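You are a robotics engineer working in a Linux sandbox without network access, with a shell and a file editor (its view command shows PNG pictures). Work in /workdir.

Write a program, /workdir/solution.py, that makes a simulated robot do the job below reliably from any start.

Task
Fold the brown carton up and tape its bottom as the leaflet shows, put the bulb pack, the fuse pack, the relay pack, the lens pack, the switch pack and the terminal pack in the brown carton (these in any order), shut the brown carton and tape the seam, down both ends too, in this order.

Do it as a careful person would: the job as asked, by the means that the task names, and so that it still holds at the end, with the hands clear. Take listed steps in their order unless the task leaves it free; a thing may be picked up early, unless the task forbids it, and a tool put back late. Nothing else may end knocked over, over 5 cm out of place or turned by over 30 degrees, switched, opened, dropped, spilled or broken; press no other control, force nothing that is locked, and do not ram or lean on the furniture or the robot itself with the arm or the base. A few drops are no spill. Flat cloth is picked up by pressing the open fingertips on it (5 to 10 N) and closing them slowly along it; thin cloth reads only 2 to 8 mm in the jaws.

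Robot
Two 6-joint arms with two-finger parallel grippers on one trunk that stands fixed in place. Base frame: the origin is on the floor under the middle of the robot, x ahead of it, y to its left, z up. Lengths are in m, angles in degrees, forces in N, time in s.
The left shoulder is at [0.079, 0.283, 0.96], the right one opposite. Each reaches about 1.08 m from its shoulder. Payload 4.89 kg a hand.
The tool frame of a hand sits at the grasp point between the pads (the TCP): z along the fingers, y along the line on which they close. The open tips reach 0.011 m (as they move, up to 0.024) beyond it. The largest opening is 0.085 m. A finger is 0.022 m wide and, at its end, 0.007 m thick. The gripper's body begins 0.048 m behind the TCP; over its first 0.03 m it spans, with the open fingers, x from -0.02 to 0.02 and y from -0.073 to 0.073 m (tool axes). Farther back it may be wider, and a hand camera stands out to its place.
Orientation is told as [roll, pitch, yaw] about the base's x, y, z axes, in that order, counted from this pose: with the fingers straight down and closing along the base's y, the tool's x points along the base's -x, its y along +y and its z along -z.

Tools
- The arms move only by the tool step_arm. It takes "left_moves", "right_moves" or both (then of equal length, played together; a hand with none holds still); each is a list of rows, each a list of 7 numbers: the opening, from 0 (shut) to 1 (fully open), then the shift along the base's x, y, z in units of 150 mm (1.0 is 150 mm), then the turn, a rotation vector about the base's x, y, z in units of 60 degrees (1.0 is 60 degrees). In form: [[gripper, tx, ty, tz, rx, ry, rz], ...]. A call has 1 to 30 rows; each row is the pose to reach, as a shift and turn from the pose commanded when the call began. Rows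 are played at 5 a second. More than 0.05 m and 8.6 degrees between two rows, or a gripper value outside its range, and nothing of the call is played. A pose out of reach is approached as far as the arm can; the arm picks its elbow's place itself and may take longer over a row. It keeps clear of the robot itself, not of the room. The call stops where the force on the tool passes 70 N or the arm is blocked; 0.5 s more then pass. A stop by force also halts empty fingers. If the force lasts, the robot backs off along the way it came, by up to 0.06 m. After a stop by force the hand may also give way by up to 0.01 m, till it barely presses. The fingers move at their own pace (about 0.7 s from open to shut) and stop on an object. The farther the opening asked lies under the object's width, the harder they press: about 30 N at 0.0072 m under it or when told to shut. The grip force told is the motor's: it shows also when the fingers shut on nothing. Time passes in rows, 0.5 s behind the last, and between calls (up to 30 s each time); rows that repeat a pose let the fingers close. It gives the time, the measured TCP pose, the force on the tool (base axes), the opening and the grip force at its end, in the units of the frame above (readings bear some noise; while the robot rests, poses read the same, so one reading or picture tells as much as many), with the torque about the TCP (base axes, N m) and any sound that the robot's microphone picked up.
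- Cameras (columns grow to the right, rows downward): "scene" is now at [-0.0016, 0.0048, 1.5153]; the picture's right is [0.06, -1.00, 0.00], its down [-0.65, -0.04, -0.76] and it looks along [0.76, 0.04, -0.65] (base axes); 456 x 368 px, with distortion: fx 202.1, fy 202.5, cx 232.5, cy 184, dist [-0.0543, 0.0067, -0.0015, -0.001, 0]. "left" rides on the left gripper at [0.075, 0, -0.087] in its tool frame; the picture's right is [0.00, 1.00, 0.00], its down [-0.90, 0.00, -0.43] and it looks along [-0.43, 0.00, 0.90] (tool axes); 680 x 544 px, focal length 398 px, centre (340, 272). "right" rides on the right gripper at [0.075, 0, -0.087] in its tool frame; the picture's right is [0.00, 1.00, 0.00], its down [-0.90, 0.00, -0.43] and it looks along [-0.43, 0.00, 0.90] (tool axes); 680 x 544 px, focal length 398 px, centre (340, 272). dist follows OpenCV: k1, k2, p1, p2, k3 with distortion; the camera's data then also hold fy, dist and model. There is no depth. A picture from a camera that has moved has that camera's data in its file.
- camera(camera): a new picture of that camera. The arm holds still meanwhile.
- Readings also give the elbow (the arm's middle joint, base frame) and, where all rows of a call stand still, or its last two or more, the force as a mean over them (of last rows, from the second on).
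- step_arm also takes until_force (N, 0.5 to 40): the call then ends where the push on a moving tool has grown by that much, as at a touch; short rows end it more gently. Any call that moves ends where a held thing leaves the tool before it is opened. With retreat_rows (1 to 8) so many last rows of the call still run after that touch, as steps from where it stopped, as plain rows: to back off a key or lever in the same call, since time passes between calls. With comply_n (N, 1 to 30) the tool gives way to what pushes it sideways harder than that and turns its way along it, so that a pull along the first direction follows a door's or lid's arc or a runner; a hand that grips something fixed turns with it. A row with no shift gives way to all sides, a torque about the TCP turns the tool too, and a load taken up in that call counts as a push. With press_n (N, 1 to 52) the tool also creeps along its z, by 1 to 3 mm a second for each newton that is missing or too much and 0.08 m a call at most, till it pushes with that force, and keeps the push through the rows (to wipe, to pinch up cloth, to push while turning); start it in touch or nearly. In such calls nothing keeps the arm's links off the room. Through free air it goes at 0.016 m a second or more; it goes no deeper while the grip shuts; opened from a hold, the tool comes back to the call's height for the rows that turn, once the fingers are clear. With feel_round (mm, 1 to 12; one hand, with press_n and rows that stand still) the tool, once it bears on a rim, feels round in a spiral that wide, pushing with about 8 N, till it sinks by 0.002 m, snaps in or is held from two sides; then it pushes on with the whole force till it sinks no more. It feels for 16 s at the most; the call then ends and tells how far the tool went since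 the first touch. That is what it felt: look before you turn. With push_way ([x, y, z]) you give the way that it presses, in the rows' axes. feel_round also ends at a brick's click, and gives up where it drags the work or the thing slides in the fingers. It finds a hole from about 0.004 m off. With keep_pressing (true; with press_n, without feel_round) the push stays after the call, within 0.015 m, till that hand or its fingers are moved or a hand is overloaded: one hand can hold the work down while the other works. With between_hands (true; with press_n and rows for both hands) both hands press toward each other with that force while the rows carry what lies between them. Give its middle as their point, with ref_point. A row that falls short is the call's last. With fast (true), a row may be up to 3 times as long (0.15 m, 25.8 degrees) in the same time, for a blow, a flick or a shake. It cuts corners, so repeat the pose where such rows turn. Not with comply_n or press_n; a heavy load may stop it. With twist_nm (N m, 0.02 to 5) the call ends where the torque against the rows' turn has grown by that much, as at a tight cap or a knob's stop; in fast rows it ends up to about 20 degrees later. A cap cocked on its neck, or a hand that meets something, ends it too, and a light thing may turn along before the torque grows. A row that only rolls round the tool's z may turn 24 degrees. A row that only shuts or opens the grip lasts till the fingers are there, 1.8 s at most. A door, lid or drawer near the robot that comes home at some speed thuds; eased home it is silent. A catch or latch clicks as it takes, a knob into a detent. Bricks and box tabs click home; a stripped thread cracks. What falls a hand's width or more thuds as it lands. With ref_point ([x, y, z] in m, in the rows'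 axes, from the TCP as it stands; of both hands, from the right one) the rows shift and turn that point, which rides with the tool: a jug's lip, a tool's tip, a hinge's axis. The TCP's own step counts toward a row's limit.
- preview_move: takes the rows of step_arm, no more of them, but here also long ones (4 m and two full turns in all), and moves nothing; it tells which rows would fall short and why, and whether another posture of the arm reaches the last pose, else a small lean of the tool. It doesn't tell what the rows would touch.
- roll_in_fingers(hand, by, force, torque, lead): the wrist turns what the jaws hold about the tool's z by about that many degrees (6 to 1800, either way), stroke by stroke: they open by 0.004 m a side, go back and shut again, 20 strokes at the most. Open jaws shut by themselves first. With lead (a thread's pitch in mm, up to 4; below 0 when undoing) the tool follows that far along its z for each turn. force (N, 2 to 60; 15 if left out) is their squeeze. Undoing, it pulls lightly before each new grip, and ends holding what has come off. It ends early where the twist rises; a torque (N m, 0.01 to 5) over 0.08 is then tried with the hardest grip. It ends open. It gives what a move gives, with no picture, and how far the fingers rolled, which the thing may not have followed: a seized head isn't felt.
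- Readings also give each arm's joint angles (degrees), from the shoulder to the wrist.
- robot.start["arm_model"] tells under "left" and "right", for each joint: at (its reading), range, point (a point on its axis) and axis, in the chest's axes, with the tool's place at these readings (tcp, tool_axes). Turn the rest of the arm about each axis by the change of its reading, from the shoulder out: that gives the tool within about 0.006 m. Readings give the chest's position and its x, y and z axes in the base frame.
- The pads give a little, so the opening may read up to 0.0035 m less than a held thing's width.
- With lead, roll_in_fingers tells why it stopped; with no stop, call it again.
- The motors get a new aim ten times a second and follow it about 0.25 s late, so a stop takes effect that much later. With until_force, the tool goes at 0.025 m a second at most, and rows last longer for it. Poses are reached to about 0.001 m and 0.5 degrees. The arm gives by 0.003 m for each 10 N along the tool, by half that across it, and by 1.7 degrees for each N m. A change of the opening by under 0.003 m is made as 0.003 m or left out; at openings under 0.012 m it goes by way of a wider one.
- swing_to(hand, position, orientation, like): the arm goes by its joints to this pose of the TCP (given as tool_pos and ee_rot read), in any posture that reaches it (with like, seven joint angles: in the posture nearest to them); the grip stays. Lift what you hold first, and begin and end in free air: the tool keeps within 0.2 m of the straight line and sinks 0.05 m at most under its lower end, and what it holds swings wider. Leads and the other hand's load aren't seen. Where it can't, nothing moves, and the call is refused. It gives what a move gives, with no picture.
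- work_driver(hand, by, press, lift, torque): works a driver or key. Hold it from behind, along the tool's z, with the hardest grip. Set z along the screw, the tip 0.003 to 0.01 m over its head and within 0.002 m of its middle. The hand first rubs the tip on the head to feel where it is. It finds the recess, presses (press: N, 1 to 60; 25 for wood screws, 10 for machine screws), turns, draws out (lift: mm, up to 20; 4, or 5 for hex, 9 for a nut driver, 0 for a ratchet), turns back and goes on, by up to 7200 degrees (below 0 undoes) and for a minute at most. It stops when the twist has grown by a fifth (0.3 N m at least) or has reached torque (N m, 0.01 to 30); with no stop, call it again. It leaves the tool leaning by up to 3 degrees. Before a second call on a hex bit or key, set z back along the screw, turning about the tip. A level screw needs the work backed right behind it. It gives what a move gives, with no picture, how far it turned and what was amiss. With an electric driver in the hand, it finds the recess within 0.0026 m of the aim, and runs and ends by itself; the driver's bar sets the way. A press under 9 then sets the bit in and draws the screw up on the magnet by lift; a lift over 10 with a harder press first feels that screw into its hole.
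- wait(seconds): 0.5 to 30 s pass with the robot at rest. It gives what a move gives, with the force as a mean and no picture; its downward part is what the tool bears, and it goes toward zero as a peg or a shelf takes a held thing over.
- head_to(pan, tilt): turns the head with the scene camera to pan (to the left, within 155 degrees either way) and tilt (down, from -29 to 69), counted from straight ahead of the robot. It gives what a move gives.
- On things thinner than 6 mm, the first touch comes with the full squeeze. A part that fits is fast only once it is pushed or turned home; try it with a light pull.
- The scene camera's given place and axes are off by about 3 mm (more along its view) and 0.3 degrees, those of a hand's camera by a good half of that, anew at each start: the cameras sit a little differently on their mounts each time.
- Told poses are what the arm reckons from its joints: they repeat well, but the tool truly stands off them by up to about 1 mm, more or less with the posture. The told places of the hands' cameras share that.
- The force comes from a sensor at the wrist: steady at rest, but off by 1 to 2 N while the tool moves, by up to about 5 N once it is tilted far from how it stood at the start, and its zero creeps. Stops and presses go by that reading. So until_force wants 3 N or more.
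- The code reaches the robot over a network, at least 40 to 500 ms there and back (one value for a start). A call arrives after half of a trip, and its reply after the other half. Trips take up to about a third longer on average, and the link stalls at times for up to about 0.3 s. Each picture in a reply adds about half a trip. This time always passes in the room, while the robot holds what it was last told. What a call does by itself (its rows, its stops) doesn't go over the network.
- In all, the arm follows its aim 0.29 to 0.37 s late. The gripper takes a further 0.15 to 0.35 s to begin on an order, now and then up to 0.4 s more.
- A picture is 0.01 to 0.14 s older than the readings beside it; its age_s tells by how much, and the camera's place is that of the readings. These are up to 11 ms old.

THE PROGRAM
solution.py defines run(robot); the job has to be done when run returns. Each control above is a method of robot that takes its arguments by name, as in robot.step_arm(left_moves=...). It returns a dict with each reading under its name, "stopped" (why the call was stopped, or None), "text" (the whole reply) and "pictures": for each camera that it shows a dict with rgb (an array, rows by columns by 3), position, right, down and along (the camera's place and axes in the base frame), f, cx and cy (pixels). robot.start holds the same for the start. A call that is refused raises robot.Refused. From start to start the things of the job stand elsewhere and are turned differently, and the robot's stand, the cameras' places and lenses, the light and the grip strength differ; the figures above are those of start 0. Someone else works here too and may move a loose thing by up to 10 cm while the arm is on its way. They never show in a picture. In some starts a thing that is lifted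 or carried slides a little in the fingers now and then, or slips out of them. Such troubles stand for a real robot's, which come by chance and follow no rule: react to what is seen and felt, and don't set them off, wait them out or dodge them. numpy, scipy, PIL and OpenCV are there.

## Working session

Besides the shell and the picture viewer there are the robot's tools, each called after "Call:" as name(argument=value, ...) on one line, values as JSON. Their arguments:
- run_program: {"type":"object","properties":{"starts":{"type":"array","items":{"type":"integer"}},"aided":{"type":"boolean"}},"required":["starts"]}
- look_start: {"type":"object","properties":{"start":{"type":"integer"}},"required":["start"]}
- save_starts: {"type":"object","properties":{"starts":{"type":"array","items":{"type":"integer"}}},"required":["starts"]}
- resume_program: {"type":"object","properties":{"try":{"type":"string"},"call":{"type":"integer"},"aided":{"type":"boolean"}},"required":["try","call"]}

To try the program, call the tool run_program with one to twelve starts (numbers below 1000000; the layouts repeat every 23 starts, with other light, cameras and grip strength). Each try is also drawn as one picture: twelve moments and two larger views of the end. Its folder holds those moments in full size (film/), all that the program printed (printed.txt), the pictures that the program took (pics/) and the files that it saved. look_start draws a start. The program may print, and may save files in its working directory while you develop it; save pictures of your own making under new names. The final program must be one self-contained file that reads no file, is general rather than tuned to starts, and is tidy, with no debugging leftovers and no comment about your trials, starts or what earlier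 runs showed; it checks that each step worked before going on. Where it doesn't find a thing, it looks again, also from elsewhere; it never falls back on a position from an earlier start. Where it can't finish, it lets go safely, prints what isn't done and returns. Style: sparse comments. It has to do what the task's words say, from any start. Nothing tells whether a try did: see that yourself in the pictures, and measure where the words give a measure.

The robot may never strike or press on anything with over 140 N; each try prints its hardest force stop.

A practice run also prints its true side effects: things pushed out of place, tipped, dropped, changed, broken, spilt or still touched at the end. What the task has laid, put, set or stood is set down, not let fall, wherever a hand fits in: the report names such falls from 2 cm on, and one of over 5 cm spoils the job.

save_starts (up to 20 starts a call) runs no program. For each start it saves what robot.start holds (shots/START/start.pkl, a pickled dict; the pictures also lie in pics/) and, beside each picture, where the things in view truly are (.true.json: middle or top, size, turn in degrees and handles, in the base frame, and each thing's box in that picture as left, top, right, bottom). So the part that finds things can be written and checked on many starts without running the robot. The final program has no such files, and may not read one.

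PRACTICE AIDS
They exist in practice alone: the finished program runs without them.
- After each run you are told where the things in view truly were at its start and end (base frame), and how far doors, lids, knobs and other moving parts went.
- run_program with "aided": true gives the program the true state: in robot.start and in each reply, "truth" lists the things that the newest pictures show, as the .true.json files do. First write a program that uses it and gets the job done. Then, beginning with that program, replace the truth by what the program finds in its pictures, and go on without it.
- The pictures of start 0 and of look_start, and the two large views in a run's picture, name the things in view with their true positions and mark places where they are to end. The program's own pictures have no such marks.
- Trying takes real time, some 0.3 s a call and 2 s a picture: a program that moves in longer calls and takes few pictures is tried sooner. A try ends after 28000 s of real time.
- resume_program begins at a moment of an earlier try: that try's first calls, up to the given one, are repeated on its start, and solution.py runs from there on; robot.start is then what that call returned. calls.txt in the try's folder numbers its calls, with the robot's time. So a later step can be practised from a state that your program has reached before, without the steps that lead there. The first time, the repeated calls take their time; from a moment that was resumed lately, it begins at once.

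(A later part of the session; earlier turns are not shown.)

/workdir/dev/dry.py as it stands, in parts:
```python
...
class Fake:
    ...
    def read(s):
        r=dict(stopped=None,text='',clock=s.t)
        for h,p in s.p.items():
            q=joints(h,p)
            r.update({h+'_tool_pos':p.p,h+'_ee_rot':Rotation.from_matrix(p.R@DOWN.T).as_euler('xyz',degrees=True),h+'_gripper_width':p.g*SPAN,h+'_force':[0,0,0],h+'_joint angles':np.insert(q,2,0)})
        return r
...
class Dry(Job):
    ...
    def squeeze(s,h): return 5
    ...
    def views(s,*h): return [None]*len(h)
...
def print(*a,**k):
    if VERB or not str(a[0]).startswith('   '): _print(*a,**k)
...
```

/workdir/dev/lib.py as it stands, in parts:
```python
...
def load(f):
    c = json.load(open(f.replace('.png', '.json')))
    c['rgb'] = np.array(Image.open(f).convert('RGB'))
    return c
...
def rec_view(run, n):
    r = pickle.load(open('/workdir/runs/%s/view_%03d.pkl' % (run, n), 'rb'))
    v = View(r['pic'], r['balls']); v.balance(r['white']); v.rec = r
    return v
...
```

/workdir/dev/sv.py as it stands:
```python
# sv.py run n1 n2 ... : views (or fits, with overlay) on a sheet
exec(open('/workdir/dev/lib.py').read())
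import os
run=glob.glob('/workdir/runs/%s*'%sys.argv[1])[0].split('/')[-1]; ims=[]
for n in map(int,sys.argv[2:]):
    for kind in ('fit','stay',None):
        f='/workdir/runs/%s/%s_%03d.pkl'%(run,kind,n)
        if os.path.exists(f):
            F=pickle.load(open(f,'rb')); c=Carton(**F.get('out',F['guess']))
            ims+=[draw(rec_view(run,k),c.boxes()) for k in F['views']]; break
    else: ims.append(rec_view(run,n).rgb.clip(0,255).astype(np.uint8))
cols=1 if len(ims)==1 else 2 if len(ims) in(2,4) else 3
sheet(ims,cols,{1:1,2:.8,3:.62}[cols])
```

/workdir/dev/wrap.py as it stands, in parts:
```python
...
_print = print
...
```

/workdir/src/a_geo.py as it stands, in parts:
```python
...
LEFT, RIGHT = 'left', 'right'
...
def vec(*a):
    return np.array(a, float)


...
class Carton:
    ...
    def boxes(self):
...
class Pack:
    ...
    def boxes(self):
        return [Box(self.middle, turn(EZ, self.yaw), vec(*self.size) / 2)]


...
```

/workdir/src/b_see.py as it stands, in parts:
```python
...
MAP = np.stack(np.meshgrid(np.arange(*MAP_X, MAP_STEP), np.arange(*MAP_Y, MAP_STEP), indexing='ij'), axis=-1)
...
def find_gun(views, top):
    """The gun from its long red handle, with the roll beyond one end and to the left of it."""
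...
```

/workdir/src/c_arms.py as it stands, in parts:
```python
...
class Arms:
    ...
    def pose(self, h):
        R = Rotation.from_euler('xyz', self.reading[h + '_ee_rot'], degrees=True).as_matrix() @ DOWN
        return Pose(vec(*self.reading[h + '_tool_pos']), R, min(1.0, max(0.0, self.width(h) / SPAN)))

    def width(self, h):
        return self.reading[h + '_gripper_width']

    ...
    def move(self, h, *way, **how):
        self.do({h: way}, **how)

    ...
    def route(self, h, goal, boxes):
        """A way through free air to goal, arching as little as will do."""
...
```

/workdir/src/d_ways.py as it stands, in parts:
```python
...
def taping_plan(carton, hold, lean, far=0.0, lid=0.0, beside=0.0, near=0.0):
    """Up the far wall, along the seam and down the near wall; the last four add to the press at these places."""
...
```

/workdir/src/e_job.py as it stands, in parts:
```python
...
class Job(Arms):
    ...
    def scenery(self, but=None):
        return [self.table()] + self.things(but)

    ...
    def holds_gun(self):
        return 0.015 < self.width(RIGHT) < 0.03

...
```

View /tmp/m.png

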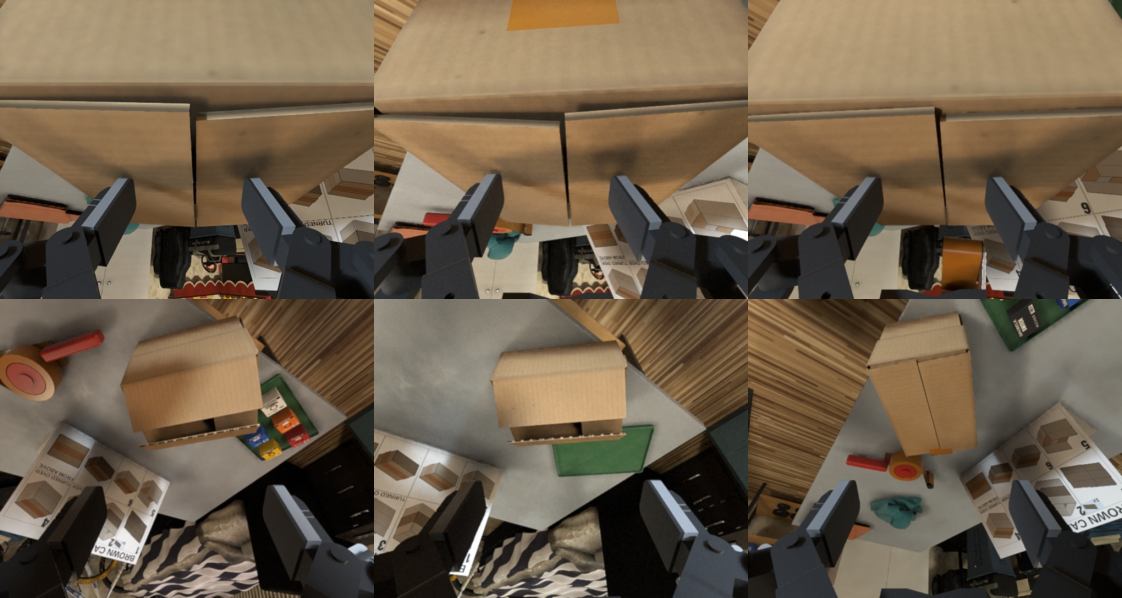

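```bash
cd /workdir; for s in 4 6; do echo "-- $s"; sed -n '/pack_up/,/!!/p' runs/044_start$s/log.txt | grep "^    [a-z]\|short\|clasp" | cut -c1-70 | tr '\n' ';' | sed 's/  */ /g'; echo; done; grep -h "see inv" runs/044_start5/log.txt | tail -5 | cut -c1-45; grep "pack_up" runs/044_start[46]/log.txt | grep == | cut -c1-110 | sed -n '1p;5p'; cat > /tmp/t12.py <<'EOF'
exec(open('/workdir/dev/lib.py').read())
for r in ('044_start11','044_start12'):
    S=pickle.load(open(sorted(glob.glob('/workdir/runs/%s/state_*'%r))[-1],'rb')); print(r,S['gun'][2])
    for f in sorted(glob.glob('/workdir/runs/%s/view_*'%r))[-12:]:
        t=pickle.load(open(f,'rb'))['truth'].get('red tape gun')
        if t: print(f[-7:-4],t); break
    for f in sorted(glob.glob('/workdir/runs/%s/view_*'%r))[-3:]:
        v=rec_view(r,int(f[-7:-4])); print(find_gun([v],MAP[...,0]>.58))
EOF
python3 /tmp/t12.py
```

```text
-- 4
 fuse right (1, 6) 1 0 (0.7691 -0.0890 40.0) 20; clasp 0.0421 1.4; clasp 0.0416 9.2; short 0.0004 0.0416 8.8; bulb right (1, 6) 0 1 (0.7186 -0.1315 40.0) 20; clasp 0.0416 3.0; short 0.0007 0.0416 2.7; lens right (1, -14) 1 1 (0.8489 -0.1840 40.0) 20; clasp 0.0416 3.9; short 0.0002 0.0416 3.9; relay left (1, 6) 0 1 (0.7984 -0.2264 40.0) 20; clasp 0.0421 2.0; clasp 0.0416 9.3; short -0.0002 0.0416 9.4; terminal left (0, -15) 0 0 (0.7830 -0.1571 0.0) 0; clasp 0.0515 3.1; short 0.0006 0.0515 3.2; switch left (0, 0) 0 1 (0.7830 0.0829 0.0) 0; clasp 0.0515 3.6; short 0.0001 0.0515 3.3; switch right (1, 6) 0 0 (0.7838 -0.1577 40.0) 0; clasp 0.0416 4.2; short 0.0013 0.0416 4.5;
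-- 6
 switch right (1, 6) 0 0 (0.8457 -0.3134 45.1) 20; clasp 0.0422 1.5; clasp 0.0414 6.2; short -0.0002 0.0414 5.9; terminal right (1, 6) 0 1 (0.7991 -0.3602 45.1) 20; clasp 0.0422 2.1; clasp 0.0414 6.8; short 0.0002 0.0414 6.3; relay right (1, 6) 0 0 (0.8017 -0.2696 45.1) 0; clasp 0.0422 1.3; clasp 0.0414 6.7; short -0.0001 0.0414 5.8; lens right (1, -14) 1 0 (0.7552 -0.3164 45.1) 0; clasp 0.0422 1.2; clasp 0.0414 5.7; short 0.0003 0.0414 6.3; bulb left (1, 30) 1 0 (0.7230 -0.0783 0.0) 0; clasp 0.0422 3.0; short 0.0000 0.0422 3.0; bulb right (1, -26) 1 1 (0.8017 -0.2696 45.1) 0; clasp 0.0422 1.8; clasp 0.0414 5.8; short 0.0002 0.0414 6.2; fuse left (1, 15) 1 0 (0.7230 -0.0783 0.0) 0; clasp 0.0422 3.0; short 0.0001 0.0422 3.0; fuse right (1, 6) 0 0 (0.8017 -0.2696 45.1) 0; clasp 0.0422 1.3; clasp 0.0414 6.1; short -0.0001 0.0414 5.7;
   #95 see inv(0.6966 -0.1687 -44.4 c90 n90 f
   #145 see inv(0.6925 -0.1749 -42.7 c86 n89 
   #157 see inv(0.6940 -0.1738 -42.5 c86 n90 
   #207 see inv(0.6928 -0.1748 -42.6 c87 n77 
   #219 see inv(0.6943 -0.1737 -42.5 c87 n90 
runs/044_start4/log.txt:== #248 t614 pack_up upr(0.7838 -0.1577 -50.0 c90 n0 f-0 r-36 l-34) 22:13
runs/044_start6/log.txt:== #269 t654 pack_up upr(0.7784 -0.2930 -44.9 c90 n24 f0 r-34 l-34) 22:12
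044_start11 {'x': 0.6834756546304701, 'y': -0.5726937967319428, 'yaw': 7.1838224509679875}
Gun(x=0.7605895515252663, y=-0.41562213545078946, yaw=-41.486463251099586)
None
None
044_start12 {'x': 0.711530419474663, 'y': -0.6737717570741051, 'yaw': 18.774414528595447}
None
None
None
```

```bash
cd /workdir; python3 dev/sv.py 044_start6 257 269; cp /tmp/m.png /tmp/m1.png; python3 dev/sv.py 044_start8 235; python3 -c "
from PIL import Image
a=Image.open('/tmp/m1.png');b=Image.open('/tmp/m.png');c=Image.new('RGB',(a.width,a.height+b.height));c.paste(a,(0,0));c.paste(b,(0,a.height));c.resize((c.width*8//10,c.height*8//10)).save('/tmp/m.png')"; grep "#257\|#269" runs/044_start6/log.txt | cut -c1-150
```

```text
   #257 see upr(0.7796 -0.2908 -41.2 c90 n10 f1 r-0 l3) q0.78 err e7.7 f-2.3 yaw0.8 bbf=90 btf=0 ftf=1 lbf=90 ltf=-1 lw=88 rtf=-0
   #269 see upr(0.7784 -0.2930 -44.9 c90 n24 f0 r-34 l-34) q0.72 err e0.3 f-3.9 yaw0.1 btf=-36 ftf=-33 lbf=90 ltf=-1 lw=88 rtf=-0
== #269 t654 pack_up upr(0.7784 -0.2930 -44.9 c90 n24 f0 r-34 l-34) 22:12
```

View /tmp/m.png

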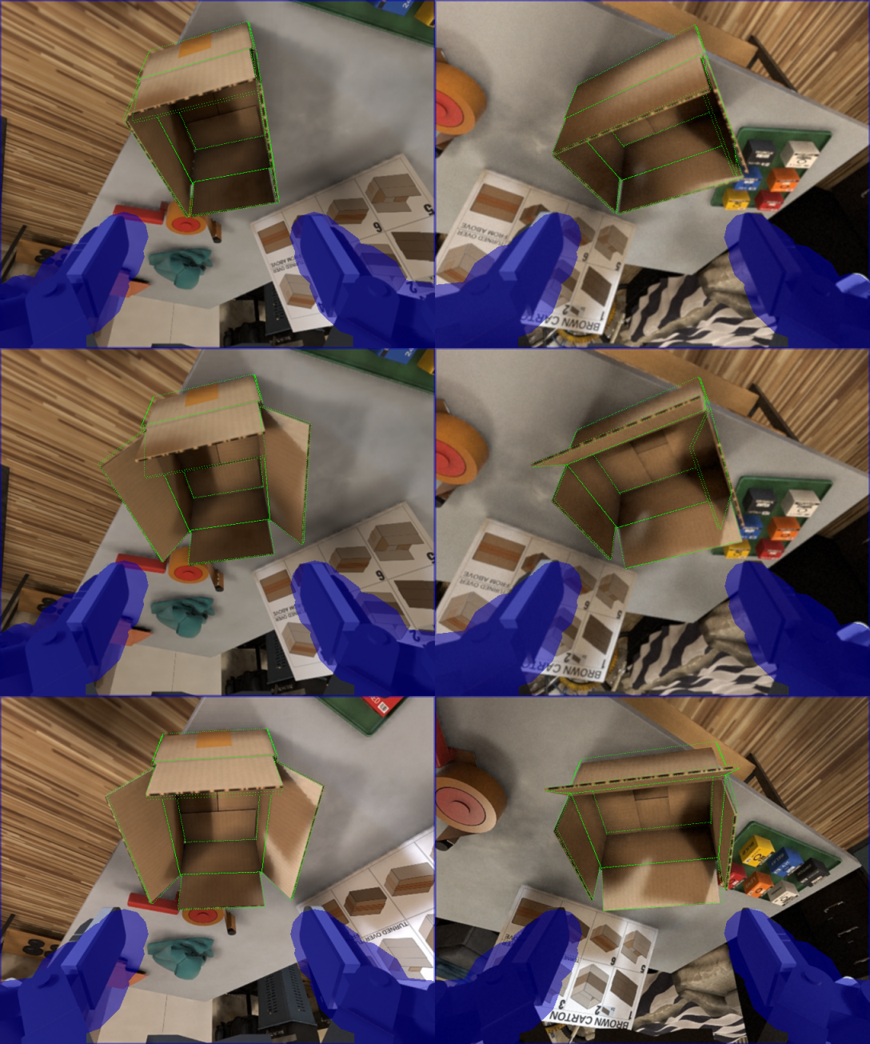

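```bash
cd /workdir; python3 -c "
from PIL import Image
c=Image.new('RGB',(1140,300))
for i,s in enumerate((12,5,11)):
    a=Image.open('runs/044_start%d/film.png'%s).crop((250,660,570,913)).resize((380,300),Image.LANCZOS); c.paste(a,(380*i,0))
c.save('/tmp/m.png')"; for s in 11 12; do grep -n "" runs/044_start$s/calls.txt | sed -n "$([ $s = 11 ] && echo 89,97p || echo 423,431p)" | cut -d: -f2 | tr '\n' ';'; echo; done; grep -h "clasp" runs/044_start12/log.txt | head -2
```

```text
89 238.1 s camera;90 244.0 s step_arm;91 246.1 s step_arm;92 247.5 s step_arm;93 249.3 s step_arm;94 250.5 s wait;95 250.8 s camera;96 253.6 s step_arm;97 257.4 s step_arm;
423 1111.4 s camera;424 1117.5 s step_arm;425 1119.9 s step_arm;426 1121.3 s step_arm;427 1123.1 s step_arm;428 1124.5 s wait;429 1124.9 s camera;430 1128.1 s step_arm;431 1134.0 s step_arm;
   clasp 0.0420 1.0
   clasp 0.0416 7.4
```

View /tmp/m.png

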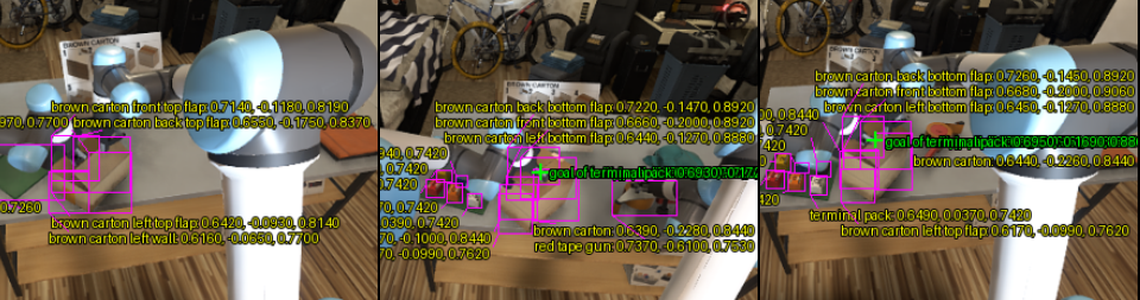

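```bash
cd /workdir; cat > dev/e31.py <<'EOF'
def script(job):
    carton = job.carton
    goal = taping_plan(carton, job.hold, 50)['show'][RIGHT][0]
    way = job.route(RIGHT, goal, job.scenery() + carton.boxes())
    def line(tag):
        job.views(RIGHT); t = job.robot.truth.get('red tape gun'); p = job.pose(RIGHT)
        _print(tag, np.round(p.p, 2), 'w%.4f S%.0f' % (job.width(RIGHT), job.squeeze(RIGHT)), 'F', job.reading['right_force'], 'M', job.reading['right_moment'], t and np.round((vec(*t['centre']) - p.p) @ p.R * 1000))
    line('start %d' % len(way))
    for i in range(0, min(len(way), 12), 2):
        job.move(RIGHT, *way[i:i + 2]); line(i)
        if not job.holds_gun(): break
EOF
dev/build dev/e31.py 044_start11/state_093.pkl
```

```text
2092 lines
```

Call:
resume_program(try="044_start11", call=93, aided=true)

```text
start 11: the program ran to its end; ended at 257 s after 8 calls; force stops 0; side effects: post carton back bottom is still touched; post carton front bottom is still touched; picture: runs/045_start11/film.png
truly, at the start (base frame, m): brown carton middle [0.718, -0.211, 0.722], turned -78.0 degrees; bulb pack middle [0.774, 0.169, 0.742], turned 167.0 degrees; brown carton inside top [0.677, -0.22, 0.798], turned -78.0 degrees; fuse pack middle [0.691, 0.191, 0.742], turned 162.0 degrees; relay pack middle [0.753, 0.091, 0.742], turned 166.0 degrees; lens pack middle [0.67, 0.114, 0.742], turned 169.0 degrees; switch pack middle [0.732, 0.014, 0.742], turned 163.0 degrees; terminal pack middle [0.649, 0.037, 0.742], turned 165.0 degrees; brown carton back bottom flap middle [0.664, -0.376, 0.731], turned to 0.0 degrees (shut 90.0, open 0.0); brown carton back wall middle [0.749, -0.358, 0.731], turned to 178.0 degrees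 (shut 90.0, open 0.0); brown carton front bottom flap middle [0.634, -0.229, 0.722], turned to 0.0 degrees (shut 90.0, open 0.0); brown carton left bottom flap middle [0.632, -0.198, 0.728], turned to 0.0 degrees (shut 90.0, open 0.0); brown carton left wall middle [0.712, -0.182, 0.728], turned to 2.0 degrees (shut 90.0, open 0.0); green packing tray middle [0.712, 0.103, 0.726], turned 165.0 degrees; brown carton back top flap middle [0.833, -0.34, 0.731], turned to 0.0 degrees (shut 90.0, open 0.0); brown carton front top flap middle [0.803, -0.194, 0.722], turned to 0.0 degrees (shut 90.0, open 0.0)
truly, at the end (base frame, m): brown carton middle [0.631, -0.241, 0.844], turned -45.0 degrees; bulb pack middle [0.774, 0.169, 0.742], turned 167.0 degrees; fuse pack middle [0.691, 0.191, 0.742], turned 162.0 degrees; relay pack middle [0.753, 0.091, 0.742], turned 166.0 degrees; lens pack middle [0.67, 0.114, 0.742], turned 169.0 degrees; switch pack middle [0.732, 0.014, 0.742], turned 163.0 degrees; terminal pack middle [0.649, 0.037, 0.742], turned 165.0 degrees; brown carton left bottom flap middle [0.637, -0.141, 0.888], turned to 90.0 degrees (shut 90.0, open 0.0); brown carton front bottom flap middle [0.658, -0.214, 0.892], turned to 90.3 degrees (shut 90.0, open 0.0); brown carton back bottom flap middle [0.716, -0.163, 0.892], turned to 90.3 degrees (shut 90.0, open 0.0); brown carton left wall middle [0.611, -0.113, 0.844], turned to 87.8 degrees (shut 90.0, open 0.0); brown carton left top flap middle [0.611, -0.112, 0.761], turned to -1.2 degrees (shut 90.0, open 0.0); red tape gun middle [0.837, -0.5, 0.749], turned 0.0 degrees; brown carton front top flap middle [0.633, -0.239, 0.758], turned to 3.6 degrees (shut 90.0, open 0.0); green packing tray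 middle [0.712, 0.103, 0.726], turned 165.0 degrees; teal bike shorts middle [0.951, -0.811, 0.753], its own corners (two of the hem, then the upper outer ends) [[0.903, -0.801, 0.721], [0.909, -0.919, 0.721], [1.018, -0.933, 0.724], [1.044, -0.784, 0.723]], the middle of its top edge [0.972, -0.888, 0.721], 19% lying open
truly, parts that move: brown carton back bottom flap turns from 90 (shut) to 0 (open) degrees: 0 at the start, -14.1 to 90.3 on the way, 90.3 at the end; brown carton back wall turns from 90 (shut) to 0 (open) degrees: 178 at the start, 45 to 178 on the way, 92.2 at the end; brown carton front bottom flap turns from 90 (shut) to 0 (open) degrees: 0 at the start, -0.8 to 90.3 on the way, 90.3 at the end; brown carton left bottom flap turns from 90 (shut) to 0 (open) degrees: 0 at the start, -0.2 to 90 on the way, 90 at the end; brown carton left wall turns from 90 (shut) to 0 (open) degrees: 2 at the start, 2 to 135 on the way, 87.8 at the end; brown carton back top flap turns from 90 (shut) to 0 (open) degrees: 0 at the start, 0 to 3 on the way, 3 at the end; brown carton front top flap turns from 90 (shut) to 0 (open) degrees: 0 at the start, 0 to 6.2 on the way, 3.6 at the end; brown carton left top flap turns from 90 (shut) to 0 (open) degrees: 0 at the start, -1.3 to 0 on the way, -1.2 at the end
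start 21 [ 0.73 -0.57  0.84] w0.0221 S24 F [0.7, 1.7, -6.8] M [-0.31, 0.11, -0.13] [-34.  17.  39.]
0 [ 0.74 -0.55  0.86] w0.0221 S24 F [0.3, 1.9, -6.5] M [-0.27, 0.11, -0.15] [-34.  18.  39.]
2 [ 0.76 -0.53  0.89] w0.0000 S19 F [0.7, 2.1, -2.3] M [-0.19, -0.16, -0.16] [ 18.  -6. 158.]
OK
```

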